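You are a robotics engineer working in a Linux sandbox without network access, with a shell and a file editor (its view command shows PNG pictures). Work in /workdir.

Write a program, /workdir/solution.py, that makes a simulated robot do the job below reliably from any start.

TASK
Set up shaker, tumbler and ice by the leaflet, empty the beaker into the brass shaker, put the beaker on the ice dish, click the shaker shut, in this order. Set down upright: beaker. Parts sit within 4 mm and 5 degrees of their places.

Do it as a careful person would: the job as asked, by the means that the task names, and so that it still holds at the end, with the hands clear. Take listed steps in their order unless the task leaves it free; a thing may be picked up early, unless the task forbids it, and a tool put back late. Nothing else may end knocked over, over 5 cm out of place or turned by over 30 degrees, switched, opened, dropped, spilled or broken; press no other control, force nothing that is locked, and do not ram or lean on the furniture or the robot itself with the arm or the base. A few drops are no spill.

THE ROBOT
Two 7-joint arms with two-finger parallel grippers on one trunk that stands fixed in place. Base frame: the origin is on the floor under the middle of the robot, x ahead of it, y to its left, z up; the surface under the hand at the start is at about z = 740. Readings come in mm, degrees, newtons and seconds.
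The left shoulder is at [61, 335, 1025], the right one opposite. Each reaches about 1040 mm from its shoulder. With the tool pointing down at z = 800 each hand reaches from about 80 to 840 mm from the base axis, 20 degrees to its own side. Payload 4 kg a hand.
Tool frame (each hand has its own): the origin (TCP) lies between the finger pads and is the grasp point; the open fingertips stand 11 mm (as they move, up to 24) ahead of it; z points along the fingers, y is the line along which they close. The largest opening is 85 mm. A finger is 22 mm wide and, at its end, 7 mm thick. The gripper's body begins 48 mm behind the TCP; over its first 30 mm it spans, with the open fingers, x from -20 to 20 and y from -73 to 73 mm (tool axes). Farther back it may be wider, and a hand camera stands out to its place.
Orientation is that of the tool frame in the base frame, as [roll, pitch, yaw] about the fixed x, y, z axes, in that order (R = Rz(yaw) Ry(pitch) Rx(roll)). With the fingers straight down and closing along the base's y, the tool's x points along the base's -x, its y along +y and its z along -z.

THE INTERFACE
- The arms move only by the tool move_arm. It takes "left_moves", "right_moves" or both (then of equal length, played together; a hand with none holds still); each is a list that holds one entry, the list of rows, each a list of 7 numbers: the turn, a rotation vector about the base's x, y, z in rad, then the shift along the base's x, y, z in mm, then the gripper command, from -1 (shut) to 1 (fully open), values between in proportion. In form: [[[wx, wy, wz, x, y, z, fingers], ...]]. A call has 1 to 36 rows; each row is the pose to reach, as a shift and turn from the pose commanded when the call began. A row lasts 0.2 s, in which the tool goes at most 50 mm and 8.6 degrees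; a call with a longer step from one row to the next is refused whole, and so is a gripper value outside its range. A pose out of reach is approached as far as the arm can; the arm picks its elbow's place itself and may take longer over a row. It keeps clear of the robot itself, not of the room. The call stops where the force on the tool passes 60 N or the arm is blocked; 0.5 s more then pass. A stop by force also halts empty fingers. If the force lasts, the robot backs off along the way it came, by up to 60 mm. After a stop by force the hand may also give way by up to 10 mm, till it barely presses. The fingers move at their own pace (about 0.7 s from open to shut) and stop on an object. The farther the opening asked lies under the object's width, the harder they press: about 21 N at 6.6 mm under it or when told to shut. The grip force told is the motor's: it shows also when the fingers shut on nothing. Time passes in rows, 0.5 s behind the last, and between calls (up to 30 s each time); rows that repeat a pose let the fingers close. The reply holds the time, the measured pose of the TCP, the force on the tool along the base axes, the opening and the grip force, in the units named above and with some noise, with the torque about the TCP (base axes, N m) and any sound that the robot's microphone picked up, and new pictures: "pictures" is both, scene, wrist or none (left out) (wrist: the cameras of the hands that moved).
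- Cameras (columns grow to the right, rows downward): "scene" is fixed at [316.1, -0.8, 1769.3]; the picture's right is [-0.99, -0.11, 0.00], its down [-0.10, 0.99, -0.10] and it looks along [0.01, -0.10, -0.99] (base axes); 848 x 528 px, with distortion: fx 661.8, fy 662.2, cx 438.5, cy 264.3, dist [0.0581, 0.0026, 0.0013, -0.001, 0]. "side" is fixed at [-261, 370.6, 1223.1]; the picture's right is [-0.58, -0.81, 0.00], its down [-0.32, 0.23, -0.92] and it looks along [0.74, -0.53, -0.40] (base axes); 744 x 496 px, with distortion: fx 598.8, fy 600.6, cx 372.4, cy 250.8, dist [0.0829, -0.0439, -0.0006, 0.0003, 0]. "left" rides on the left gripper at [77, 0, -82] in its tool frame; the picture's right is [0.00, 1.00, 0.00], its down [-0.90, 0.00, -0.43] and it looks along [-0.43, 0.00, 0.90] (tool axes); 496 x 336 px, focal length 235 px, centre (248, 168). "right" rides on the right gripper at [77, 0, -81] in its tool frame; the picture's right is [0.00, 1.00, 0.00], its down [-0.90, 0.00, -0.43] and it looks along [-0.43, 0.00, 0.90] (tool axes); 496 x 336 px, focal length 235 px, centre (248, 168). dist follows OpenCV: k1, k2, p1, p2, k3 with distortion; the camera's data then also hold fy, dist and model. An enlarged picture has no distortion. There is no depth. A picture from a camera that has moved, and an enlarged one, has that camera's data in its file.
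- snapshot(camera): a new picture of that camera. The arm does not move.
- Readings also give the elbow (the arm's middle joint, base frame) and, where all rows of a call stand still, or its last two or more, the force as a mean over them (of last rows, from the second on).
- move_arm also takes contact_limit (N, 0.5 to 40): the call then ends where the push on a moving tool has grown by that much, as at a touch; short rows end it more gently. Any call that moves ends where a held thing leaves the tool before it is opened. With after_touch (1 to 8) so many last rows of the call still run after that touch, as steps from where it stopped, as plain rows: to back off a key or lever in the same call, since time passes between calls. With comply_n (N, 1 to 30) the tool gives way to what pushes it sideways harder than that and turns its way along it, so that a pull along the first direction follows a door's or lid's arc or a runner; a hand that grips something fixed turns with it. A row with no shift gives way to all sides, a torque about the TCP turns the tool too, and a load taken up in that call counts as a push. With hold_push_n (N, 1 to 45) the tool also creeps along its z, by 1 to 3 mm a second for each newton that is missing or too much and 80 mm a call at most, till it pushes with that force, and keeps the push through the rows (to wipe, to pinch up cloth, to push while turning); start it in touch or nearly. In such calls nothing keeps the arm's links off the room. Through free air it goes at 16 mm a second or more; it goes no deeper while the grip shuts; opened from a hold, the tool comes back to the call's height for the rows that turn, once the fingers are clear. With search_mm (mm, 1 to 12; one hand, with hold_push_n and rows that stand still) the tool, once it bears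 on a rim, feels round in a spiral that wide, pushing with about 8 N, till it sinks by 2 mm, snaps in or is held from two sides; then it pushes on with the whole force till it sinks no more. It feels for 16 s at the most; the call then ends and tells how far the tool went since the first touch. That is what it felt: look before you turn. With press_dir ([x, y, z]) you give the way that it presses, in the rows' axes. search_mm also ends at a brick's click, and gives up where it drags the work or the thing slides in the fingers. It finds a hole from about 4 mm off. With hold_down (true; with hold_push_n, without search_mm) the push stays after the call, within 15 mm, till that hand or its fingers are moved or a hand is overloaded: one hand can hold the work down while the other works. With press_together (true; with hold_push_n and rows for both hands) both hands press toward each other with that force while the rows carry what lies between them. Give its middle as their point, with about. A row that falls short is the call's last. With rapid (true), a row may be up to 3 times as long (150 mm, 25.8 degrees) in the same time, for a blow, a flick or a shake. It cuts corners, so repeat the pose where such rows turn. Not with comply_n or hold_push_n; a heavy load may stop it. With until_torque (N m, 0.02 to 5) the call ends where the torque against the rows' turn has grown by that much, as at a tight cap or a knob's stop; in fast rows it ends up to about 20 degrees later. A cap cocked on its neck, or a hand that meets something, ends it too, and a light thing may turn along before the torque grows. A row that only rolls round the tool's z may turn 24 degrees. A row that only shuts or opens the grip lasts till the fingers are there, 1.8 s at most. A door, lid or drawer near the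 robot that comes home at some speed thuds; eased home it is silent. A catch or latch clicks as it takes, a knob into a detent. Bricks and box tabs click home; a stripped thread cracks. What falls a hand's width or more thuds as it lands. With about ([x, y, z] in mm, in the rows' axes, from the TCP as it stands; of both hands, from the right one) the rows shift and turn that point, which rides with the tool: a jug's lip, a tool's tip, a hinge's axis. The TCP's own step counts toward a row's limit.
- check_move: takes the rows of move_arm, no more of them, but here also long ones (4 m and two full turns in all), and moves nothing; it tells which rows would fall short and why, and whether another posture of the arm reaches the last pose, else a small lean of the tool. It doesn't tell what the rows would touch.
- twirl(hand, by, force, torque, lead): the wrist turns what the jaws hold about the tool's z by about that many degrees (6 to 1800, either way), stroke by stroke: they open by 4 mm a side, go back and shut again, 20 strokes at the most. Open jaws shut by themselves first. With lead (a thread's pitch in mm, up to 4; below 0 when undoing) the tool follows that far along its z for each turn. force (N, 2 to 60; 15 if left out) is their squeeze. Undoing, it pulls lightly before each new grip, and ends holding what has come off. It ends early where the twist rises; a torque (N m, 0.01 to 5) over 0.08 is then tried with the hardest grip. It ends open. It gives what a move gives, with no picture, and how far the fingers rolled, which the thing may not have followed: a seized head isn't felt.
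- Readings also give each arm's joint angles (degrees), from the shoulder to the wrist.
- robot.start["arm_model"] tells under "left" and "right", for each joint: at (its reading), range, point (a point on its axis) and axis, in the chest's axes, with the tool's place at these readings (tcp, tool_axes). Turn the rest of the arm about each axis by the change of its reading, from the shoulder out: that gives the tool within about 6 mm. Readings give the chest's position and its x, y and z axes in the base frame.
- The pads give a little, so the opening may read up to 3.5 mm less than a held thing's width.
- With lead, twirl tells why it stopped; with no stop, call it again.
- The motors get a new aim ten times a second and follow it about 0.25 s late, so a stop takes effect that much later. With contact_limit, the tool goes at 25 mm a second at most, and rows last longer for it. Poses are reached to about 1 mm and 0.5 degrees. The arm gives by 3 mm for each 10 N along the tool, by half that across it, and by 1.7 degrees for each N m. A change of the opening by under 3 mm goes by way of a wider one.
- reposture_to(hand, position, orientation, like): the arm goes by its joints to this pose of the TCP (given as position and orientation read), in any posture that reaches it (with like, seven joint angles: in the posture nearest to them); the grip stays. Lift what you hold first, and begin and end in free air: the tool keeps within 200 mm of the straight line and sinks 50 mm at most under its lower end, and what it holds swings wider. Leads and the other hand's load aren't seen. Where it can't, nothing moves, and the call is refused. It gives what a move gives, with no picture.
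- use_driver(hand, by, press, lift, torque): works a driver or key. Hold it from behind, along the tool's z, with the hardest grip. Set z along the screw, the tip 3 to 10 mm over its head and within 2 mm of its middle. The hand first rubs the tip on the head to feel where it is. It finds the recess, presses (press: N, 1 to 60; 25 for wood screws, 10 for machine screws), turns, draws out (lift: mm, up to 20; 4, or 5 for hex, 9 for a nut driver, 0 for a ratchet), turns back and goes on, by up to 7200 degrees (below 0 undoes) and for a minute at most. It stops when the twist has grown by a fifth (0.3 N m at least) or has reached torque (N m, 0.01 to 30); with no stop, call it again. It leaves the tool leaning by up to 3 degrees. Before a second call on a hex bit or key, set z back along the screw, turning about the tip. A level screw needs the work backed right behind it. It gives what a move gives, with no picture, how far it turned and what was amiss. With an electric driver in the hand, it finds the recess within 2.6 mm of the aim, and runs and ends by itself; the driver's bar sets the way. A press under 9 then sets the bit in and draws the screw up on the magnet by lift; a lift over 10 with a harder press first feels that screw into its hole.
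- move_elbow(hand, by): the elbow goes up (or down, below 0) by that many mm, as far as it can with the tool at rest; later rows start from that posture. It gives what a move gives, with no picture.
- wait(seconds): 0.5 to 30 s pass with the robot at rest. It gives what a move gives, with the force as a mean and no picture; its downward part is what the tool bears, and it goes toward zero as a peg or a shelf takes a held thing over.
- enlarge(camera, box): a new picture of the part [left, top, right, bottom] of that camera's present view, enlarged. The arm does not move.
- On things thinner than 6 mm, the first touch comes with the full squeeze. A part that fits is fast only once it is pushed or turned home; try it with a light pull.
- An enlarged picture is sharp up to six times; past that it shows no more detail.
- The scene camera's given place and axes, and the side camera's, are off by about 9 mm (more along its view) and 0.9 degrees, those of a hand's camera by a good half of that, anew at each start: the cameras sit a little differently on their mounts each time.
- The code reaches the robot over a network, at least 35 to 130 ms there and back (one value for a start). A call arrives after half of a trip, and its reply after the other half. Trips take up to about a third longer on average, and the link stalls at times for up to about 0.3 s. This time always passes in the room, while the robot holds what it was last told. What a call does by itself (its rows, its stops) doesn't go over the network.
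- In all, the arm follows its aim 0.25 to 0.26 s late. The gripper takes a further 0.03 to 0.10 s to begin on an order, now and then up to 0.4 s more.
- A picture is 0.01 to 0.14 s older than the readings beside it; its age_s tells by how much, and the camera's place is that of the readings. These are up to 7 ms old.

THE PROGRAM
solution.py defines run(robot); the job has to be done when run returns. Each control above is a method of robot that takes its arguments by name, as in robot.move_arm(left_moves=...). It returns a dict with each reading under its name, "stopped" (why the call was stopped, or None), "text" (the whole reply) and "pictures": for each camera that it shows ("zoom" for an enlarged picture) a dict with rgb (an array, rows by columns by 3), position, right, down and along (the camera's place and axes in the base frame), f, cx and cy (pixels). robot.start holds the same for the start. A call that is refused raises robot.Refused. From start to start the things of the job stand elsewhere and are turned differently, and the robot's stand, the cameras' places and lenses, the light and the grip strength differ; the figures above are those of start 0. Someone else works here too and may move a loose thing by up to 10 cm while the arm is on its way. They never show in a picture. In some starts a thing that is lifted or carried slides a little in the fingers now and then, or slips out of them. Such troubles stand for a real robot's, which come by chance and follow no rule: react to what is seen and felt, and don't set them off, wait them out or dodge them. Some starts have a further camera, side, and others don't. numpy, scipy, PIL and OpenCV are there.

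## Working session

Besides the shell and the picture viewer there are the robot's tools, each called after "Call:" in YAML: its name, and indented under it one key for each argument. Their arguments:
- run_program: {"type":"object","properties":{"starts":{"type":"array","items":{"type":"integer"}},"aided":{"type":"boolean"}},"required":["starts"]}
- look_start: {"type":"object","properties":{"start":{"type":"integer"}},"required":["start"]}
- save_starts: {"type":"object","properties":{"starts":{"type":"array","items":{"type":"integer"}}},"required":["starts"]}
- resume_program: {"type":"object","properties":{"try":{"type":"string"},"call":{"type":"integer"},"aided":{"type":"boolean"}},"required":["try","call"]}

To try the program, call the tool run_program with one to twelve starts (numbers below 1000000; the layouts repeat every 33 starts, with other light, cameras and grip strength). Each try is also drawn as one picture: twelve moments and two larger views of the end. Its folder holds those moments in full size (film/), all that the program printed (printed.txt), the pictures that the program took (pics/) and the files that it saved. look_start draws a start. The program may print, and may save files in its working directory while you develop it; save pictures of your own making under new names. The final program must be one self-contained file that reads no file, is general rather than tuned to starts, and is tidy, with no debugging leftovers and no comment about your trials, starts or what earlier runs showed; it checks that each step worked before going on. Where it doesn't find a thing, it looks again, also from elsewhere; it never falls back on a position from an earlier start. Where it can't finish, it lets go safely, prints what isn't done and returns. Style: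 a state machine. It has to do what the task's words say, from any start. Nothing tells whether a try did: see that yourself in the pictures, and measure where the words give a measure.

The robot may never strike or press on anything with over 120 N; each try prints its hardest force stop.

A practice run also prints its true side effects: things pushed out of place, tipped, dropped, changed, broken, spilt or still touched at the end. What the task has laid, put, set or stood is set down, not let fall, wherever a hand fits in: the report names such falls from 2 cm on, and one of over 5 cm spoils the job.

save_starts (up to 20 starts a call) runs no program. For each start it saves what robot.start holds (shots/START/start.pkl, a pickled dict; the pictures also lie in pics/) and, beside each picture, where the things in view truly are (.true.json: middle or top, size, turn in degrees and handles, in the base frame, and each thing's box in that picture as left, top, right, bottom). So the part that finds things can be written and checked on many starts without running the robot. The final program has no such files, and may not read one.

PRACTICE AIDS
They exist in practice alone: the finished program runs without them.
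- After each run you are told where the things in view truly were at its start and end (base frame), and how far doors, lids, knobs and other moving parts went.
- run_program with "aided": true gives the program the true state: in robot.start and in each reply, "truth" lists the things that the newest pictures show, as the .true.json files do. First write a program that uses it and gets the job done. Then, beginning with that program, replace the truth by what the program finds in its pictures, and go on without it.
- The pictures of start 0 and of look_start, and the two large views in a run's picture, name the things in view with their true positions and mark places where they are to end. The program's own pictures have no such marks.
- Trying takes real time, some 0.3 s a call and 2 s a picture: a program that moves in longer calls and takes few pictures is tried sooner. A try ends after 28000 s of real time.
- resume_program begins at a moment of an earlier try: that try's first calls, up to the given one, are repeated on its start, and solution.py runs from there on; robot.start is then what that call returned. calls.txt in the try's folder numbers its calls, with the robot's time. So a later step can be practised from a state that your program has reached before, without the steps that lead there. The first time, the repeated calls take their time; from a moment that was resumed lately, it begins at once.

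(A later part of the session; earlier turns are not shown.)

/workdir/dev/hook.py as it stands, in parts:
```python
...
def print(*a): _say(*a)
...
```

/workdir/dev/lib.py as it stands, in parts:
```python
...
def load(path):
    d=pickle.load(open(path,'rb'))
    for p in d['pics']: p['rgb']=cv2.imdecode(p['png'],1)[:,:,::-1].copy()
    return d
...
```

```bash
cd /workdir && cat > dev/u36.py <<'E'
import pickle,sys,glob,numpy as np,os
for r in sorted(sum([glob.glob(f'runs/{a}*') for a in sys.argv[1:]],[])):
    if not os.path.exists(r+'/log.pkl'): continue
    L=pickle.load(open(r+'/log.pkl','rb')); ck=L.get('ck',[]); last=None; out=[]; sh=None
    for i,(n,k,x) in enumerate(L['log']):
        if not isinstance(x,dict) or not x.get('truth'): continue
        T=x['truth']; s=[t for t in T if t['name']=='brass shaker']
        if s: sh=np.array(s[0]['centre'])
        if sh is None or abs(sh[2]-817)>1: continue
        c=sorted([t['centre'] for t in T if 'cube' in t['name'] and np.hypot(*(np.array(t['centre'])-sh)[:2])<20 and t['centre'][2]<822],key=lambda c:c[2])
        if len(c)<2: continue
        rel=(np.array(c)-sh)[:,:2]
        if last is None or np.abs(rel-last).max()>1.5:
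            st=[q for q in ck if q[0]<=i]; out.append(f"#{i+1} {st[-1][1]}({st[-1][2]}) {rel.astype(int).tolist()}".replace(' ','',0)); last=rel
        fin=rel
    if out: print(r[5:],'; '.join(out).replace('], [','|').replace('[[','(').replace(']]',')').replace(', ',','),'=> %.1f'%np.linalg.norm(fin,axis=1).max())
E
python3 dev/u36.py 047 046 036 033 032 031; grep -A16 "choose lid" runs/047_start314/log.txt | cut -c1-200
```

```text
031_start108 #238 release(cube 2) (1,0|-1,-1) => 2.0
031_start113 #190 release(cube 3) (0,-5|-2,0); #200 check(cube 3) (0,-7|0,-8); #201 check(cube 3) (0,-1|0,-1) => 1.0
031_start114 #188 release(cube 2) (-1,1|0,1); #307 let_down(lid) (-1,-1|0,1) => 1.4
031_start117 #188 release(cube 2) (2,1|0,0); #301 let_down(lid) (2,4|0,2) => 4.5
031_start118 #188 release(cube 3) (0,2|0,0); #303 let_down(lid) (-1,4|-4,4) => 6.4
031_start119 #189 release(cube 2) (2,1|1,-1) => 2.2
031_start120 #188 release(cube 3) (1,2|1,0); #198 check(cube 3) (0,1|0,-2); #199 check(cube 3) (-1,2|-1,0) => 2.2
032_start138 #196 release(cube 3) (2,1|0,1) => 3.0
032_start139 #189 release(cube 3) (0,-2|0,0); #241 pour(beaker) (1,1|-2,0); #242 pour(beaker) (0,0|-2,-2); #243 recover(beaker) (-1,2|-4,-1); #244 carry(beaker) (2,6|-1,5); #245 carry(beaker) (-2,-1|-3,-6); #246 carry(beaker) (1,-7|1,-8); #247 carry(beaker) (3,-3|3,-4); #248 let_down(beaker) (-3,-6|-5,-3); #249 let_down(beaker) (-4,-2|-6,1); #250 let_down(beaker) (0,0|-2,3); #252 release(beaker) (1,-1|-1,0); #253 look_again(beaker) (-3,-1|-5,0); #254 look_again(beaker) (-2,-7|-3,-6); #255 look_again(beaker) (0,-6|0,-4); #256 look_again(beaker) (1,-2|0,0); #257 look_again(beaker) (1,-5|0,-3); #258 look_again(beaker) (-1,-1|-2,1); #259 look_again(beaker) (-4,-6|-5,-4); #260 look_again(beaker) (-5,-4|-6,-1); #261 look_again(beaker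) (-3,-7|-4,-4); #262 look_again(beaker) (1,-6|0,-3); #263 look_again(beaker) (1,-3|1,0); #264 look_again(beaker) (-1,-1|-2,2); #265 look_again(beaker) (-1,-7|-1,-4); #266 look_again(beaker) (-5,-2|-5,0); #267 look_again(beaker) (-5,-5|-6,-3); #268 look_again(beaker) (-2,-7|-2,-5); #269 look_again(beaker) (0,-5|1,-3); #270 look_again(beaker) (0,-2|0,0); #272 approach(beaker) (-5,-4|-6,-2); #273 approach(beaker) (-3,-6|-4,-5); #274 approach(beaker) (-2,0|-3,1); #275 approach(beaker) (-5,-1|-6,1); #276 grasp(beaker) (-1,-6|-2,-4); #277 grasp(beaker) (-1,-1|1,1); #278 grasp(beaker) (0,-4|1,-3); #279 grasp(beaker) (-6,-2|-6,0); #280 pour(beaker) (-6,-5|-6,-3); #281 pour(beaker) (-2,-6|-1,-4); #283 pour(beaker) (0,-4|-1,-4); #284 pour(beaker) (0,-2|-1,-1); #285 pour(beaker) (0,-4|-1,-3); #286 pour(beaker) (-5,-1|-6,0); #287 pour(beaker) (1,-2|3,-1); #288 pour(beaker) (-1,-1|0,1); #289 pour(beaker) (-4,-1|-4,2); #290 pour(beaker) (-6,-3|-6,-1); #291 carry(beaker) (-1,0|-1,2); #292 carry(beaker) (0,-4|1,-1); #293 carry(beaker) (0,-2|2,0); #294 carry(beaker) (-1,0|0,2); #295 carry(beaker) (-1,-5|0,-4); #296 let_down(beaker) (-2,0|-2,2); #297 let_down(beaker) (0,-5|0,-3); #298 let_down(beaker) (-5,-2|-4,0); #299 release(beaker) (-2,-6|-3,-4); #300 release(beaker) (-5,-6|-5,-4); #301 check(beaker) (0,-3|0,-1); #302 check(beaker) (-2,0|-1,3); #303 check(beaker) (0,-4|0,-2); #304 check(beaker) (-6,-2|-6,-1); #305 check(beaker) (-6,-5|-6,-4); #306 check(beaker) (-5,-1|-5,2); #307 check(beaker) (-3,-1|-3,2); #308 check(beaker) (1,-3|1,0); #309 check(beaker) (-5,-6|-6,-3); #310 check(beaker) (-3,-6|-3,-4); #311 choose(None) (-5,-2|-5,1); #312 choose(None) (-1,-5|-1,-3); #313 approach(strainer) (-6,-4|-7,-3); #314 approach(strainer) (-6,-5|-5,-3); #315 approach(strainer) (-3,-6|-3,-5);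 #316 grasp(strainer) (-2,0|-3,2); #317 grasp(strainer) (-6,-2|-6,-1); #319 grasp(strainer) (1,-4|0,-2); #320 carry(strainer) (0,-1|-1,2); #321 carry(strainer) (-3,-6|-3,-5); #322 carry(strainer) (0,-2|0,0); #323 carry(strainer) (-3,0|-3,2); #324 carry(strainer) (-1,-6|-1,-3); #325 let_down(strainer) (-2,-1|-1,2); #326 let_down(strainer) (-3,0|-3,2); #327 let_down(strainer) (-6,-2|-5,0); #330 check(strainer) (-6,-2|-7,1); #331 check(strainer) (-1,0|-1,1); #332 check(strainer) (-5,0|-5,1); #335 check(strainer) (-6,-2|-7,-1); #336 approach(lid) (-2,0|-2,2); #337 approach(lid) (-6,-2|-5,0); #338 approach(lid) (-6,-4|-6,-3); #339 grasp(lid) (0,-2|1,0); #340 grasp(lid) (-2,-1|-2,1); #341 grasp(lid) (0,-2|1,0); #342 grasp(lid) (-6,-3|-5,-1); #343 carry(lid) (-3,-6|-2,-4); #344 carry(lid) (-3,0|-2,2); #345 carry(lid) (-1,0|-1,3); #346 carry(lid) (-4,0|-4,3); #347 carry(lid) (-3,-6|-3,-4); #349 let_down(lid) (-6,-4|-6,-1); #350 let_down(lid) (-6,-4|-6,-3); #351 let_down(lid) (-2,-6|-2,-5); #352 let_down(lid) (-6,-1|-5,1); #353 release(lid) (-5,-3|-5,0); #355 check(lid) (-3,-1|-2,1); #356 check(lid) (-1,-6|0,-4); #357 check(lid) (0,-4|1,-2); #358 check(lid) (-1,-6|0,-4); #359 check(lid) (-3,0|-2,2); #360 check(lid) (-6,-5|-5,-2); #361 approach(cap) (-3,-5|-2,-4); #362 approach(cap) (-5,-1|-4,0); #363 approach(cap) (-5,-4|-5,-3); #364 grasp(cap) (0,-3|1,-1); #365 grasp(cap) (-1,0|0,1); #366 grasp(cap) (0,-2|1,0); #367 grasp(cap) (-6,-3|-6,-2); #368 carry(cap) (-4,-6|-4,-5); #369 carry(cap) (1,-4|0,-2); #370 carry(cap) (-3,0|-2,2); #371 carry(cap) (-6,-3|-5,-1); #372 carry(cap) (-3,-6|-2,-4); #373 let_down(cap) (0,-3|2,-1); #374 let_down(cap) (1,-1|2,1); #375 let_down(cap) (0,-4|1,-2); #376 let_down(cap) (-4,-1|-4,3); #377 let_down(cap) (0,-4|0,-2); #378 release(cap) (0,-2|2,-1); #379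 release(cap) (0,-4|0,-3); #380 check(cap) (-5,-5|-4,-4); #381 check(cap) (-5,0|-3,2); #382 check(cap) (-6,-3|-5,-1); #383 check(cap) (-4,-1|-3,1); #384 check(cap) (-1,0|-1,2); #385 check(cap) (-4,0|-4,2); #386 finish(None) (0,-3|0,0); #387 finish(None) (-2,-6|-2,-5) => 6.3
032_start140 #242 release(cube 1) (0,1|0,0); #252 check(cube 1) (0,-1|0,-2); #368 let_down(lid) (-2,-2|-2,-3) => 3.6
032_start144 #236 release(cube 1) (0,0|0,0); #343 let_down(lid) (-5,0|-5,0) => 6.0
032_start149 #184 release(cube 3) (4,0|-1,1); #194 check(cube 3) (8,0|10,0); #195 check(cube 3) (-2,1|0,1); #448 let_down(lid) (-3,0|-2,0) => 3.0
032_start154 #197 release(cube 3) (0,2|-2,3); #207 check(cube 3) (0,-1|-1,0) => 1.4
032_start155 #184 release(cube 3) (1,0|0,0) => 1.0
033_start156 #186 release(cube 1) (0,0|0,0) => 1.4
033_start158 #185 release(cube 1) (1,0|0,0) => 1.0
033_start159 #193 release(cube 1) (0,0|-1,0) => 1.0
033_start160 #198 release(cube 1) (1,3|0,-1); #208 check(cube 1) (0,7|0,9); #209 check(cube 1) (0,-2|1,-1) => 2.0
033_start163 #185 release(cube 1) (-5,-1|0,0); #195 check(cube 1) (-8,-1|-8,0); #196 check(cube 1) (0,-1|-1,0) => 1.0
033_start188 #184 release(cube 3) (-2,5|1,3); #194 check(cube 3) (-1,1|2,-1) => 1.4
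033_start221 #196 release(cube 2) (0,1|0,0) => 1.0
036_start133 #186 release(cube 2) (1,1|-1,-1) => 2.2
036_start134 #188 release(cube 2) (1,0|-1,1) => 1.4
036_start136 #206 release(cube 1) (-1,0|0,0) => 1.0
036_start142 #191 release(cube 3) (-1,-1|0,1) => 2.2
036_start182 #184 release(cube 1) (2,-1|1,2); #194 check(cube 1) (0,-8|0,-9); #195 check(cube 1) (-1,2|-1,0) => 2.2
036_start254 #184 release(cube 2) (3,2|2,2); #194 check(cube 2) (1,1|0,0) => 1.4
036_start287 #186 release(cube 2) (-1,1|0,8); #196 check(cube 2) (0,-7|-1,-8); #197 check(cube 2) (2,2|1,0); #351 let_down(lid) (2,0|1,-1) => 2.2
046_start308 #237 release(cube 3) (0,0|-1,0) => 1.4
046_start314 #203 release(cube 2) (0,0|-6,0); #213 check(cube 2) (8,0|9,0); #214 check(cube 2) (-1,0|0,0) => 1.0
046_start319 #224 release(cube 3) (-4,-4|0,1); #234 check(cube 3) (-2,-7|0,-9); #235 check(cube 3) (-3,3|0,1) => 3.6
046_start320 #184 release(cube 3) (0,0|0,1) => 1.4
046_start323 #183 release(cube 1) (0,2|0,0) => 1.0
046_start327 #186 release(cube 2) (-1,-2|-1,1) => 2.2
046_start332 #193 release(cube 2) (-1,2|1,1); #203 check(cube 2) (1,0|2,-1) => 1.4
047_start309 #199 release(cube 2) (-1,0|1,9); #209 check(cube 2) (0,-8|1,-9); #210 check(cube 2) (0,1|0,-1); #396 let_down(cap) (-1,-1|0,-2) => 1.0
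047_start310 #188 release(cube 2) (-2,1|-2,-1); #303 let_down(lid) (0,1|-1,-1) => 2.2
047_start314 #189 release(cube 2) (1,0|1,1); #376 let_down(lid) (5,-2|5,-1) => 5.4
047_start325 #188 release(cube 2) (0,2|0,0) => 2.0
047_start327 #216 release(cube 2) (1,0|1,0); #306 let_down(strainer) (-1,0|0,0) => 0.0
047_start353 #186 release(cube 3) (-1,1|1,2); #197 check(cube 3) (-2,-1|1,0) => 2.2
047_start356 #187 release(cube 1) (-1,-6|0,0); #197 check(cube 1) (0,-8|0,-10); #198 check(cube 1) (0,3|0,1); #314 let_down(lid) (3,1|2,-1) => 3.2
[480s #331] choose lid right grip [ 0.  0. 62.] head -0 lean 7
   reposture right
  #336 hover 0.49 moved [-0.6  0.5  0. ] err[-0.6 -1.1 -0.7] t7/7
  #341 held 0.62 w40.0 prior err[-0.4  0.6 -0.5] t7/7 fit err[ 0.1 -0.3  1.5] t7/7
   #343 stopped in row 8 (right hand): the held thing left the tool; the commanded pose is now the [] [ 514.7 -462.2  996.8] [0.  3.6 1.5] 0.0
Trouble: the lid slipped out of the fingers
[513s #361] stock leaflet 0.56 [726.  -1. 806.] t0 | cap 0.63 [ 320. -420.  752.] t0 | lid 0.60 [ 514. -495.  769.] t0
[513s #361] choose lid right grip [ 0.  0. 62.] head 0 lean 0
  #364 hover 0.53 moved [-0.6 -0.1  0. ] err[-0.6 -0.9  0. ] t0/0
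  #369 held 0.64 w39.6 prior err[-0.2 -0.2 -0.1] t0/0 fit err[ 0.8 -1.4  1.5] t1/0
  #372 held 0.60 w39.6 prior err[ 1.1 -1.4  1.4] t0/1 fit err[ 0.4 -1.4 -0.2] t1/1
     base shaker 0.56 [ 0.2 -0.6  0. ] err[ 0.2 -0.6 -0.5] t0/0
  #376 down [-1.1  0.6  2.2] head 0 miss 0 [ 1.2 -0.2 -0.5]
   #377 stopped in row 13 (right hand): TOUCH's line, as far along as  ['heard: snap'] [468.4 -71.1 929.9] [-0.6 -0.9  1.3] 39.6
   reposture right
[557s #388]  check 0.57 off [-0.3  0.5  0. ] err[-0.2 -1.1 -0.2] t0/0 free 0.59 err[-0.2 -1.2  0.3] t0/0
Done: the lid clicked on
[557s #388] choose cap right grip [ 0.  0. 32.] head -0 lean 0
  #391 hover 0.72 moved [-0.9 -0.2  0. ] err[-0.2 -0.7 -0.2] t0/0
  #396 held 0.74 w46.4 prior err[-1.  -0.2 -0.3] t0/0 fit err[-0.6 -1.1 -0.7] t0/0
  #399 held 0.76 w46.4 prior err[ 0.6 -0.9 -0.2] t0/0 fit err[ 0.7 -1.2  0.1] t0/0
     base lid 0.55 [-0.3 -0.2  0. ] err[-0.5 -1.3 -0.2] t0/0
  #403 down [ 0.2 -0.7  1.7] head -0 miss 0 [-0.8 -0.4  0.7]
   #404 stopped in row 11 (right hand): TOUCH's line, as far along as  ['heard: snap'] [470.7 -71.5 939.3] [ 0.3 -0.3  0.8] 46.4
```

```bash
cd /workdir && ls && wc -l src/*.py && cat build.sh && ls runs 2>/dev/null | tail -20
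```

```text
build.sh
data
dev
dump.py
m.py
mont.py
pics
runs
shots
solution.py
src
src_v1
src_v2
src_v3
src_v4
start0
v
   124 src/00_head.py
   198 src/10_arm.py
   242 src/20_view.py
   321 src/30_shapes.py
   344 src/40_find.py
   182 src/50_plan.py
   285 src/60_hand.py
   572 src/70_job.py
  2268 total
#!/bin/sh
cd /workdir; cat src/*.py > solution.py
if [ "$1" = dev ]; then cat dev/hook.py >> solution.py; fi
python3 -c "import ast;ast.parse(open('solution.py').read())" && wc -l solution.py
040_start133
041_start133
042_start133
043_start133
044_start133
045_start133
046_start308
046_start314
046_start319
046_start320
046_start323
046_start327
046_start332
047_start309
047_start310
047_start314
047_start325
047_start327
047_start353
047_start356
```

```bash
cd /workdir && cat src/70_job.py
```

```text
# ---------------------------------------------------------------- the job

class Step:
    """Putting a thing of some kind on or in a base; steps of one stage may be done in any order.

    The seat is where its foot belongs in the base's frame, and rim how far above that the foot may catch.
    The fingertips go at most depth below a vessel's rim. A part that clicks home is pushed with up to push.
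    A stacked cube glances off the lower one unless it is held quite level.
    """

    def __init__(self, stage, words, kind, base, seat, rim, depth=None, push=0.0, stacked=False):
        self.stage, self.words, self.kind, self.base, self.seat = stage, words, kind, base, Pose(seat)
        self.rim, self.depth, self.push, self.stacked = rim, depth, push, stacked
        self.with_dish = "dish" in (kind, base)


STEPS = (
    Step(1, "the shaker in the large well", "shaker", "stand", [Stand.WELLS["shaker"][0], 0, Stand.FLOOR], 12),
    Step(1, "the tumbler in the small well", "tumbler", "stand", [Stand.WELLS["tumbler"][0], 0, Stand.FLOOR], 12),
    Step(2, "the first cube in the shaker", "cube", "shaker", [0, 0, 3.5], 63, depth=35),
    Step(3, "the second cube in the shaker", "cube", "shaker", [0, 0, 40.5], 63, depth=35, stacked=True),
    Step(4, "the third cube in the tumbler", "cube", "tumbler", [0, 0, 8], 25, depth=0),
    Step(5, "the ice dish lying level", "dish", "board", [0, 0, 0], 5),
    Step(6, "the beaker emptied into the shaker and stood on the dish", "beaker", "dish", [0, 0, Dish.FLOOR], 5),
    Step(7, "the strainer in the shaker", "strainer", "shaker", [0, 0, 110.5], 8),
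    Step(8, "the lid clicked on", "lid", "shaker", [0, 0, 109], 9, push=19),
    Step(9, "the cap clicked on", "cap", "lid", [0, 0, 40], 18, push=13),
)
CUBES = ("cube 1", "cube 2", "cube 3")
NAMES = ("leaflet", "dish", "shaker", "beaker", "lid", "strainer", "tumbler", "cap") + CUBES
TRIES = 8
ICE_PLAY = 9.0
FINGER_REACH = 70.0

# By how much a held thing stands farther out towards the camera than its outline makes it seem.
SEEN_SHORT = {"cube": 0.7, "strainer": 0.4, "lid": 0.7}

# Where to try after landing on a rim, as distance and direction from the hand's heading.
NUDGES = [size * level(a) for size, a in [(0, 0), *product((1.6, 3.2), (0, 180)), *product((1.6, 3), (60, 240, 120, 300)),
                                          (4.8, 0), (4.8, 180)]]

# Viewpoints are (heading, lean, distance). Those over the table come after a place,
# given from the stand and out to the hand's own side.
OVER_THE_TABLE = (((20, 310), 80, 15, 390), ((-50, 220), 0, 0, 390), ((100, 260), 0, 25, 400))
OVER_IT_AGAIN = (((-90, 340), 30, 10, 340), ((130, 340), 60, 25, 340), ((130, 110), -20, 25, 340), ((-90, 110), -40, 20, 340))
ROUND_THE_STAND = ((-80, 42, 300), (0, 32, 300), (80, 15, 300))
ROUND_A_PLACE = ((70, 0, 280), (0, 35, 280), (-70, 30, 280))
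FROM_ABOVE = ((0, 11.3, 240),)
FROM_TWO_SIDES = ((40, 32, 230), (-40, 32, 230))


def level_gap(a, b):
    return float(np.linalg.norm((a - b)[:2]))


class Job:
    """The state machine: each state is a method that returns the next state."""

    def __init__(self, robot):
        self.link, self.scene = Link(robot), Scene()
        self.left, self.right = (Hand(self.link, side, self.scene) for side in HANDS)
        self.hand = self.right
        self.steps, self.placed = list(STEPS), []
        self.views, self.region, self.last_seen = [], None, None
        self.tries = self.looks = self.misses = self.slides = self.clicks_before = 0
        self.name = self.grip = self.target = self.yaw = self.origin = None
        self.setting_aside = self.seated = False

    def run(self):
        state = self.survey
        while state:
            try:
                state = state()
            except (Trouble, self.link.robot.Refused) as trouble:
                last_resort = {self.give_up: self.finish, self.finish: None}
                state = last_resort.get(state, self.retry(trouble, self.recover))

    def retry(self, why, state):
        """That state, as long as there are tries left for the step."""
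        print(f"Trouble: {why}")
        self.tries += 1
        return state if self.tries < TRIES else self.give_up

    @property
    def step(self):
        return self.steps[0]

    @property
    def clicked(self):
        return self.step.push > 0 and self.link.clicks > self.clicks_before

    def use(self, hand):
        """Makes it the working hand, with the other one out of its way."""
        (self.right if hand is self.left else self.left).park()
        self.hand = hand
        return hand

    def nearer_hand(self, point):
        return self.use(self.left if point[1] > self.scene["stand"].pose.p[1] else self.right)

    # finding the things

    def set_stand(self, pose):
        """The board and the wall go by the stand; till all things are found, room is left for them round it."""
        wall = self.left.arm.wall = self.right.arm.wall = pose.p[1] - Wall.FROM_STAND
        poses = {"stand": pose, "board": pose.at_height(TABLE), "unseen": pose.at_height(TABLE),
                 "wall": Pose([0, wall - SHAPES["wall"].half[1], 0])}
        self.scene.things.update((kind, Thing(kind, poses[kind])) for kind in poses)

    def over_the_table(self, hand, viewpoints):
        views, middle = [], self.scene["stand"].pose.p
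        for (ahead, out), heading, lean, distance in viewpoints:
            hand.look_from(middle + [ahead, out * hand.arm.sign, 10], heading * hand.arm.sign, lean, distance)
            views.append(hand.view(hand.wide_picture(), 7))
        return views

    def survey(self):
        """Looks over the table with each hand, and sets each hand's camera right by the stand."""
        known, self.views = self.views + [self.left.first_view, self.right.first_view], []
        self.set_stand(max((guess_stand([view]) for view in known), key=lambda guess: guess[0])[1])
        self.scene.things["leaflet"] = Thing("leaflet", Pose(self.scene["board"].pose.p + [200, 0, 0]))
        for hand in (self.right, self.left):
            self.use(hand)
            views = self.over_the_table(hand, OVER_THE_TABLE)
            views += hand.look_round(self.scene["stand"].centre, ROUND_THE_STAND)
            self.views += views
            self.set_stand(hand.calibrate(views, self.scene["stand"].pose))
        del self.scene.things["leaflet"]
        self.region = (self.scene["stand"].pose.p + [50, 0, 0], np.array([290, 480]))
        return self.take_stock

    def take_stock(self):
        """Finds in the newest views whatever is missing."""
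        things, search = self.scene.things, Search(self.views, *self.region)
        things.pop("unseen", None)
        missing = [name for name in NAMES if name not in things]
        for kind in dict.fromkeys(map(kind_of, missing)):
            names = [name for name in missing if kind_of(name) == kind]
            if kind == "cube" and "dish" in things and self.looks == 0:
                search = Search(self.views, things["dish"].centre, 200)
            lost = self.name in names and self.last_seen is not None
            hints = [self.last_seen, Pose(self.last_seen.p), self.origin or self.last_seen] if lost else []
            found = search.find(kind, self.scene.others(), hints)
            if lost and kind not in ("cube", "dish") and level_gap(self.last_seen.p, self.target.pose.p) < 60:
                found = sorted(found + [self.seen_at_target(self.views)], key=lambda thing: -thing.score)
            sure = (0.15 if kind == "leaflet" else 0.36) * (1 - 0.08 * self.looks)
            things.update((name, thing) for name, thing in zip(names, found) if thing.score > sure)
        if any(name not in things for name in NAMES):
            return self.look_again
        self.looks, self.last_seen = 0, None
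        return self.choose if self.target else self.examine_ice

    def seen_at_target(self, views):
        """The thing in hand as it may lie on its target, out of true."""
        kind = kind_of(self.name)
        pose, hiding = self.target.pose.shifted(5 * UP), opaque(self.scene.others(self.name, *self.placed))
        for reach in (14, 4):
            pose, score = fit_pose(SHAPES[kind], pose, views, reach, hiding)
        seen = Thing(kind, pose)
        seen.score = score * looks_right(seen, views)
        return seen

    def look_again(self):
        """Takes new views: first round the place where a lost thing was, then over the whole table."""
        self.looks += 1
        if self.looks > 4:
            print("Not found:", ", ".join(name for name in NAMES if name not in self.scene.things))
            return self.give_up
        self.set_stand(self.scene["stand"].pose)
        if self.last_seen is not None and self.looks == 1:
            place = np.append(self.last_seen.p[:2], np.clip(self.last_seen.p[2], TABLE + 25, TABLE + 80))
            self.views, self.region = self.nearer_hand(place).look_round(place, ROUND_A_PLACE), (place, 190)
            self.forget_what_has_moved(place)
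            return self.take_stock
        viewpoints = OVER_THE_TABLE if self.looks == 3 else OVER_IT_AGAIN
        for hand in (self.hand, self.right if self.hand is self.left else self.left):
            self.views = self.views[-9:] + self.over_the_table(self.use(hand), viewpoints)
        self.region = (self.scene["stand"].pose.p + [50, 0, 0], np.array([290, 540]))
        return self.take_stock

    def forget_what_has_moved(self, place):
        """What has moved one thing may have moved its neighbours."""
        for name in self.loose("leaflet"):
            thing = self.scene[name]
            if level_gap(thing.centre, place) < 130:
                seen = fit_resting(thing.kind, thing.pose, self.views, 4, self.scene.others(name, "unseen"))
                if seen.score < 0.55 * min(thing.score, 0.6):
                    del self.scene.things[name]

    def examine_ice(self):
        """The clear cubes get a closer look, and are sought anew with its help."""
        centres = np.array([self.scene[name].centre for name in CUBES])
        middle = centres.mean(0)
        radius = np.linalg.norm(centres - middle, axis=1).max() + 30
        self.views = self.views + self.nearer_hand(middle).look_round(middle, ROUND_A_PLACE, radius)
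        hints = [self.scene.things.pop(name).pose for name in CUBES]
        found = Search(self.views, middle, radius + 100).find("cube", self.scene.others(), hints)
        found = [cube for cube in found if cube.score > 0.34 - 0.03 * self.tries]
        self.scene.things.update(zip(CUBES, found))
        return self.choose if len(found) >= len(CUBES) else self.retry("a cube is not borne out", self.look_again)

    def loose(self, *but):
        """The names of the things that are on the table and not yet at their places."""
        return [name for name in NAMES if name in self.scene.things and name not in (*self.placed, *but)]

    def lose(self, pose):
        """Goes to look for the thing in hand, round the pose where it last was."""
        self.scene.things.pop(self.name, None)
        self.last_seen, self.seated = pose, False
        return self.look_again

    # one step: choose, approach, grasp, (pour,) carry, let down, (press,) release, check, (push home)

    def target_for(self, step):
        base = self.scene[step.base]
        if step.depth is None:
            return Target(base.pose @ step.seat, step.rim)
        inside = [name for name in self.placed if name in CUBES]
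        return Target(base.pose @ step.seat, step.rim, base.pose.p[2] + base.shape.height - step.depth, [step.base] + inside)

    def choose_grip(self, names, *targets):
        """Chooses one of the things, the hand, the grip and the target; after a failure, chance has a say in it."""
        per_degree = 0.6 if self.step.stacked else -0.4
        ways = [(cost + 0.5 * (hand is not self.hand) + per_degree * self.scene[name].pose.tilt, name, hand, *way)
                for name, hand in product(names, (self.left, self.right))
                for cost, *way in hand.ways_to_take(name, self.scene[name], targets)]
        chance = np.random.default_rng(self.tries).uniform(0, 1.5 * max(0, self.tries - 1), len(ways))
        for k in np.argsort([way[0] for way in ways] + chance)[:30]:
            _, name, hand, grip, target = ways[k]
            if not self.to_be_poured(name) or hand.could_pour(grip):
                self.name, self.grip, self.target = name, grip, target
                self.use(hand).hold = hold_for(self.scene[name])
                return True
        return False

    def to_be_poured(self, name):
        return name == "beaker" and self.scene.beaker_full and not self.setting_aside

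    def choose(self):
        """Chooses the next step, and how to take its thing."""
        if not self.steps:
            return self.finish
        self.name, self.setting_aside, self.seated = None, False, False
        if self.step.kind == "dish":
            return self.choose_for_dish
        for step in [step for step in self.steps if step.stage == self.step.stage]:
            self.steps.insert(0, self.steps.pop(self.steps.index(step)))
            self.target = self.target_for(step)
            names = [name for name in self.loose() if kind_of(name) == step.kind]
            if has_fallen(self.scene[names[0]]):
                return self.retry(f"the {step.kind} has fallen over", self.set_upright)
            if self.choose_grip(names, self.target):
                return self.approach
        return self.retry(f"there is no room to handle the {self.step.kind}", self.make_room)

    def choose_for_dish(self):
        """The dish stays where it is if it lies firmly; if not, it gets a new look and is shifted a little."""
        self.name, dish = "dish", self.scene["dish"].pose
        firm = dish.tilt < 3 and stays_level(SHAPES["dish"], dish, self.scene.others("dish"), 12)
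        place = None if firm or self.tries > 4 else self.scene.free_place("dish", dish)
        self.target, self.seated = Target(place or dish), place is None
        if place is None:
            return self.check
        if self.tries and self.choose_grip(["dish"], self.target):
            return self.approach
        return self.retry("the dish does not lie firmly", self.make_room if self.tries else self.lose(dish))

    def set_upright(self):
        """Stands a fallen thing up at a free place; if no grip does that, it is first laid so that one will."""
        name, self.setting_aside = self.step.kind, True
        fallen = self.scene[name].pose
        place = self.scene.free_place(name, fallen, room=110) or self.scene.free_place(name, fallen)
        if place is None:
            return self.make_room
        if self.choose_grip([name], Target(place)):
            return self.approach
        laid = [Thing(name, Pose(place.p, tilted(HALF_WAY_TILTS[name], a))) for a in range(0, 360, 45)]
        laid = [Thing(name, grounded(thing, self.scene.others()).shifted(3 * UP)) for thing in laid]
< truncated lines 281-291 >
...     for name in sorted((name for name in gaps if gaps[name] < 50), key=gaps.get) + [own]:
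            pose = self.scene[name].pose
            place = self.scene.free_place(name, pose)
            if place and (place.gap(pose)[0] > 10 or pose.tilt > 6) and self.choose_grip([name], Target(place)):
                return self.approach
        self.name = own
        return self.lose(self.scene[own].pose)

    def approach(self):
        """Goes over the thing, then nearer, and makes sure each time that it is still there."""
        hand, thing = self.hand, self.scene[self.name]
        hand.arm.opening = hand.hold.opening
        hover = backed_off(thing.pose @ self.grip)
        overhead = raised(hover, thing.centre[2] + thing.size + 35)
        stages = (overhead, hover) if overhead.p[2] > hover.p[2] + 10 and effort(hand.arm, [overhead])[0] < 15 else (hover,)
        for go, pose in zip((hand.travel, hand.move), stages):
            go(pose)
            seen = hand.recognise(thing, self.scene.others(self.name))
            if seen.score < 0.28:
                return self.retry(f"the {self.name} is not where it was", self.lose(thing.pose))
        self.scene.things[self.name] = seen
        return self.choose if seen.pose.gap(thing.pose)[0] > 5 else self.grasp

    def grasp(self):
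        """Closes the hand on the thing and lifts it; for the dish's low rim, the depth is found by touch."""
        hand, arm, thing = self.hand, self.hand.arm, self.scene[self.name]
        pick = arm.allowing_for_sag(thing.pose @ self.grip)
        hand.move(backed_off(pick, STAND_OFF - 12), speed=60)
        if hand.move(pick, contact_limit=3) and arm.pose.gap(pick)[0] > 3:
            raise Trouble(f"the hand met something on the way to the {self.name}")
        if thing.kind == "dish":
            hand.move(backed_off(arm.aim, -10), speed=8, contact_limit=2)
            hand.move(backed_off(arm.pose, 2.5))
        arm.set_fingers(0)
        if abs(arm.width - hand.hold.width) > 5:
            raise Trouble(f"the fingers do not hold the {self.name} as they should")
        self.origin, self.misses = self.scene.things.pop(self.name).pose, 0
        hand.held = Thing(thing.kind, between_pads(arm.pose.inverse() @ thing.pose, self.grip.inverse()))
        if hand.move(arm.aim.shifted(25 * UP), contact_limit=14):
            self.target, self.setting_aside, self.seated = Target(self.origin), True, True
            hand.move(pick, contact_limit=3)
            raise Trouble(f"the {self.name} is stuck")
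        return self.pour if self.to_be_poured(self.name) else self.carry

    def pour(self):
        hand, arm, shaker = self.hand, self.hand.arm, self.scene["shaker"]
        self.measure_held()
        for choice in hand.ways_to_pour(hand.held, arm.aim, arm.joints)[:15]:
            way = pouring_way(shaker, hand.held, *choice)
            if arm.reaches(crossing(raised(arm.aim, way[0].p[2]), way[0], 4) + way):
                break
        else:
            raise Trouble("there is no way to pour from this grip")
        hand.travel(way[0])
        self.measure_held()
        way = pouring_way(shaker, hand.held, *choice)
        if not arm.reaches(way):
            raise Trouble("the arm cannot pour from here")
        try:
            hand.move(*way[:len(TIPS_BEFORE)], speed=80, spin=15, gently=True)
            stopped = arm.play(pouring_way(shaker, hand.held, *choice, TIPS_POURING)) or arm.play(way[-1:] * 10)
            if stopped:
                raise Trouble(stopped)
        finally:
            reached = int(np.argmin([arm.pose.gap(pose)[1] for pose in way]))
            hand.move(*way[reached::-1], speed=120, spin=25, gently=True)
        if holds_drink(hand.look_at_held(), hand.held):
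            raise Trouble("there is still drink in the beaker")
        self.scene.beaker_full = False
        return self.carry

    def setting_pose(self):
        return self.target.tool(self.hand.held.pose @ about_z(self.yaw), self.hand.hold.width)

    def measure_held(self):
        """Looks how the thing sits in the fingers; one that is not seen there is good only for setting aside."""
        view = self.hand.look_at_held()
        if not self.hand.held.score and not self.setting_aside:
            raise Trouble(f"the {self.name} does not sit in the fingers as it should")
        return view

    def carry(self):
        """Brings the thing over its target, and measures both from there."""
        hand, step, things = self.hand, self.step, self.scene.things
        self.measure_held()
        self.yaw = hand.yaw_to_set_down(self.target)
        hand.travel(self.setting_pose().shifted(self.target.lift * UP))
        self.measure_held()
        if self.setting_aside or step.base == "board":
            return self.let_down
        base = things[step.base]
        if step.base != "dish":
            mouth = self.target.pose.at_height(base.pose.p[2] + 0.8 * base.shape.height)
            things[step.base] = hand.look_past_held(base, mouth.p)
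            self.target = self.target_for(step)
        elif self.tries < 2 and not hand.is_over(base):
            del things["dish"]
            raise Trouble("the dish is not where it was")
        return self.let_down

    def let_down(self):
        """Lowers the thing till it touches; where it lands on a rim, it tries again a little to one side."""
        hand, arm, target = self.hand, self.hand.arm, self.target
        place = self.setting_pose()
        nudge = NUDGES[self.misses] - [SEEN_SHORT.get(hand.held.kind, 0), 0, 0]
        place = place.shifted(turn(UP, heading_of(place)) @ nudge)
        last = ((6, 25), (0, 10)) if target.entered else ((-8, 6), (-40, 12))
        for height, speed in ((target.rim + 13, 25), (target.rim + 4, 15), *last):
            if hand.move(arm.allowing_for_sag(place).shifted(height * UP), speed=speed, spin=10, contact_limit=2.5):
                break
        above = arm.pose.p[2] - place.p[2]
        if above < (15 if target.entered else 5.5) or self.misses and (self.setting_aside or self.step.with_dish):
            self.seated = True
            return self.press if self.step.push and not self.setting_aside else self.release
        self.misses += 1
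        if target.entered or self.misses == len(NUDGES):
            raise Trouble(f"the {self.name} catches on something above its place")
        hand.move(arm.aim.shifted(12 * UP), speed=40, rest=1)
        self.measure_held()
        return self.let_down

    def press(self):
        """Pushes the held part down till it clicks."""
        hand, arm = self.hand, self.hand.arm
        if not self.clicked:
            hand.move(arm.aim.shifted(-18 * UP), speed=5, contact_limit=self.step.push)
            hand.move(arm.pose)
        return self.release

    def release(self):
        hand, arm, target = self.hand, self.hand.arm, self.target
        kind, hand.held = hand.held.kind, None
        self.scene.things[self.name] = Thing(kind, target.pose)
        arm.set_fingers(hand.hold.width + 5 if target.entered else hand.hold.opening)
        hand.move(backed_off(arm.aim), speed=70, rest=1)
        return self.lose(target.pose) if self.setting_aside else self.check

    def check(self):
        """Looks whether the thing is at its place."""
        hand, target = self.hand, self.target
        thing = self.scene.things[self.name] = Thing(self.step.kind, target.pose)
        hand.arm.opening = FULL_OPENING
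        if target.entered:
            return self.check_ice
        views = hand.look_round(thing.centre, FROM_TWO_SIDES, 125 if self.step.with_dish else thing.size + 10)
        hiding = opaque(self.scene.others(self.name, *self.placed))
        flat, score = fit_pose(thing.shape, target.pose, views, 5, hiding, LEVEL)
        free = fit_pose(thing.shape, flat, views, 3, hiding)[0]
        there = score > 0.25 and flat.gap(target.pose)[0] < 4 and angle_between(free.axis, target.pose.axis) < 5
        if there:
            thing.pose, thing.score = flat, score
        if there and self.step.with_dish and self.tries < TRIES - 2:
            there = self.measure_dish(views) and level_gap(thing.pose.p, self.scene["dish"].pose.p) < 3.2
        if not there and not self.clicked:
            return self.retry(f"the {self.name} is not at its place", self.lose(target.pose))
        return self.push_home if self.step.push and not self.clicked else self.next_step

    def measure_dish(self, views):
        """Gives whether the views show the dish about where it was; if not, it has to be found anew."""
        dish = self.scene["dish"]
        guesses, hiding = [dish.pose @ Pose([x, 0, 0]) for x in range(-100, 101, 10)], opaque(self.scene.others())
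        dish.pose, score = best_fit(fit_pose(dish.shape, guess, views, 5, hiding, LEVEL) for guess in guesses)
        if score < 0.22:
            del self.scene.things["dish"]
        return "dish" in self.scene.things

    def check_ice(self):
        """Looks down into the vessel and measures the cube against its rim."""
        cube, vessel = self.scene[self.name], self.scene[self.step.base]
        mouth = vessel.pose(vessel.shape.height * UP)
        views = self.hand.look_round(cube.centre, FROM_ABOVE, cube.size + 10)
        guesses = [cube.pose @ Pose([x, y, 0], turn(UP, yaw))
                   for x, y, yaw in product(range(-10, 11, 5), range(-10, 11, 5), range(-36, 37, 18))]
        pose, score = best_fit(fit_pose(CubeFromAbove(37, 37, 37), guess, views, 4, freedom=LEVEL) for guess in guesses)
        if score < 0.33:
            return self.retry(f"the {self.name} is not at its place", self.lose(cube.pose))
        wide = self.hand.close_view(mouth, vessel.shape.radius + 8)
        rim, rim_score = fit_pose(CLOSE_SHAPES[vessel.kind], vessel.pose, [wide], 4, freedom=LEVEL_UNTURNED)
        cube.pose = pose.shifted((vessel.pose.p - rim.p) * (rim_score > 0.33))
        return self.centre_ice if mouth[2] - cube.centre[2] < FINGER_REACH else self.next_step

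    def centre_ice(self):
        """Slides the vessel's cubes to its axis by the upper one; a skewed pair is first squared up at the wall."""
        hand, arm, middle = self.hand, self.hand.arm, self.target.pose.p
        upper = self.scene[self.name]
        lower = next(self.scene[name] for name in self.placed if name in CUBES) if self.step.stacked else upper
        low, high = ((cube.pose.p - middle) * [1, 1, 0] for cube in (lower, upper))
        if max(np.linalg.norm(low), np.linalg.norm(high)) < 2.6 or self.slides == 2:
            return self.next_step
        self.slides += 1
        skewed = np.linalg.norm(high - low) > 3.5
        side = max((level(lower.pose.yaw + a) for a in range(0, 360, 90)), key=lambda side: side @ (low - high))
        ends = [ICE_PLAY * side, np.zeros(3)] if skewed else [(high - low) / 2]
        arm.opening = 0
        top = Pose(middle + high / 3 + (upper.shape.height + fingertip(0)) * UP, tool_axes(heading_of(arm.aim)))
        hand.travel(top.shifted(70 * UP))
        hand.move(arm.allowing_for_sag(top).shifted(6 * UP), contact_limit=3)
        hand.move(arm.aim.shifted(-10 * UP), speed=5, contact_limit=2)
        start = arm.pose.p - high
        for end in ends:
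            arm.move(arm.aim.shifted((start + end - arm.pose.p) * [1, 1, 0]), speed=5, hold_push_n=2.5)
        lower.pose = lower.pose.shifted(-low if skewed else ends[0] - high)
        hand.move(arm.aim.shifted(8 * UP), speed=15)
        hand.move(arm.aim.shifted(70 * UP), speed=70)
        return self.check

    def push_home(self):
        """Presses on the part's top with the fingertips."""
        hand, arm, thing = self.hand, self.hand.arm, self.scene[self.name]
        arm.opening = 32 if thing.kind == "lid" else 12
        top = Pose(thing.pose.p + (thing.shape.height + fingertip(arm.opening)) * UP, tool_axes(arm.outward(thing.centre)))
        hand.travel(top.shifted(30 * UP))
        hand.move(arm.allowing_for_sag(top).shifted(-16 * UP), speed=6, contact_limit=32)
        arm.move(top.shifted(50 * UP), speed=70)
        return self.check if self.clicked else self.retry(f"the {self.name} does not click", self.lose(thing.pose))

    def next_step(self):
        print("Done:", self.steps.pop(0).words)
        self.placed.append(self.name)
        self.name, self.origin, self.clicks_before = None, None, self.link.clicks
        self.tries = self.slides = 0
        return self.choose

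    # when something went wrong, and the end

    def recover(self):
        """Gets the hand clear, and goes on from wherever the thing is now."""
        hand, arm = self.hand, self.hand.arm
        if self.region is None:
            return self.survey
        if hand.holds:
            if self.seated:
                return self.release
            arm.move(raised(arm.aim, min(arm.aim.p[2] + 40, TABLE + 240)), speed=60)
            return self.set_aside
        if hand.held:
            self.scene.things[self.name], hand.held = Thing(hand.held.kind, arm.pose @ hand.held.pose), None
        if arm.opening < 1 and arm.width > 3:
            arm.set_fingers(arm.width + 16)
        if arm.pose.p[2] < TABLE + 200:
            arm.move(backed_off(arm.aim), speed=70)
        arm.opening = FULL_OPENING
        if self.name not in self.scene.things:
            return self.look_again
        thing = self.scene[self.name]
        in_vessel = self.target.entered and level_gap(thing.centre, self.target.pose.p) < 25
        return self.check if (self.seated or in_vessel or self.clicked) and not self.setting_aside else self.lose(thing.pose)

    def set_aside(self):
        """Heads for a free, level place, to take the thing anew from there."""
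        place = self.scene.free_place(self.name, self.origin, 150, 30)
        self.target, self.setting_aside, self.misses = Target(place or self.origin), True, 0
        return self.carry

    def give_up(self):
        """Sets down what is held, at a free place or else right below, and lets go."""
        hand, arm = self.hand, self.hand.arm
        try:
            if hand.holds and not self.seated:
                for state in (self.set_aside, self.carry, self.let_down):
                    state()
        except (Trouble, self.link.robot.Refused) as trouble:
            print(f"Trouble: {trouble}")
        if hand.holds and not self.seated:
            arm.move(arm.aim.at_height(TABLE), speed=25, contact_limit=4)
        if arm.opening < 1:
            hand.held = None
            arm.set_fingers(arm.width + 16)
            arm.move(backed_off(arm.aim), speed=70)
        return self.finish

    def finish(self):
        for hand in (self.hand, self.left, self.right):
            try:
                hand.park()
            except (Trouble, self.link.robot.Refused):
                hand.arm.move(raised(hand.arm.aim, TABLE + 300))
        print("Not done: " + "; ".join(step.words for step in self.steps) if self.steps else "The job is done.")


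def run(robot):
    Job(robot).run()
```

```bash
cd /workdir && cat dev/u36.py && python3 dev/u36.py 047 2>&1 | head -120
```

```text
import pickle,sys,glob,numpy as np,os
for r in sorted(sum([glob.glob(f'runs/{a}*') for a in sys.argv[1:]],[])):
    if not os.path.exists(r+'/log.pkl'): continue
    L=pickle.load(open(r+'/log.pkl','rb')); ck=L.get('ck',[]); last=None; out=[]; sh=None
    for i,(n,k,x) in enumerate(L['log']):
        if not isinstance(x,dict) or not x.get('truth'): continue
        T=x['truth']; s=[t for t in T if t['name']=='brass shaker']
        if s: sh=np.array(s[0]['centre'])
        if sh is None or abs(sh[2]-817)>1: continue
        c=sorted([t['centre'] for t in T if 'cube' in t['name'] and np.hypot(*(np.array(t['centre'])-sh)[:2])<20 and t['centre'][2]<822],key=lambda c:c[2])
        if len(c)<2: continue
        rel=(np.array(c)-sh)[:,:2]
        if last is None or np.abs(rel-last).max()>1.5:
            st=[q for q in ck if q[0]<=i]; out.append(f"#{i+1} {st[-1][1]}({st[-1][2]}) {rel.astype(int).tolist()}".replace(' ','',0)); last=rel
        fin=rel
    if out: print(r[5:],'; '.join(out).replace('], [','|').replace('[[','(').replace(']]',')').replace(', ',','),'=> %.1f'%np.linalg.norm(fin,axis=1).max())
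047_start309 #199 release(cube 2) (-1,0|1,9); #209 check(cube 2) (0,-8|1,-9); #210 check(cube 2) (0,1|0,-1); #396 let_down(cap) (-1,-1|0,-2) => 1.0
047_start310 #188 release(cube 2) (-2,1|-2,-1); #303 let_down(lid) (0,1|-1,-1) => 2.2
047_start314 #189 release(cube 2) (1,0|1,1); #376 let_down(lid) (5,-2|5,-1) => 5.4
047_start325 #188 release(cube 2) (0,2|0,0) => 2.0
047_start327 #216 release(cube 2) (1,0|1,0); #306 let_down(strainer) (-1,0|0,0) => 0.0
047_start353 #186 release(cube 3) (-1,1|1,2); #197 check(cube 3) (-2,-1|1,0) => 2.2
047_start356 #187 release(cube 1) (-1,-6|0,0); #197 check(cube 1) (0,-8|0,-10); #198 check(cube 1) (0,3|0,1); #314 let_down(lid) (3,1|2,-1) => 3.2
```

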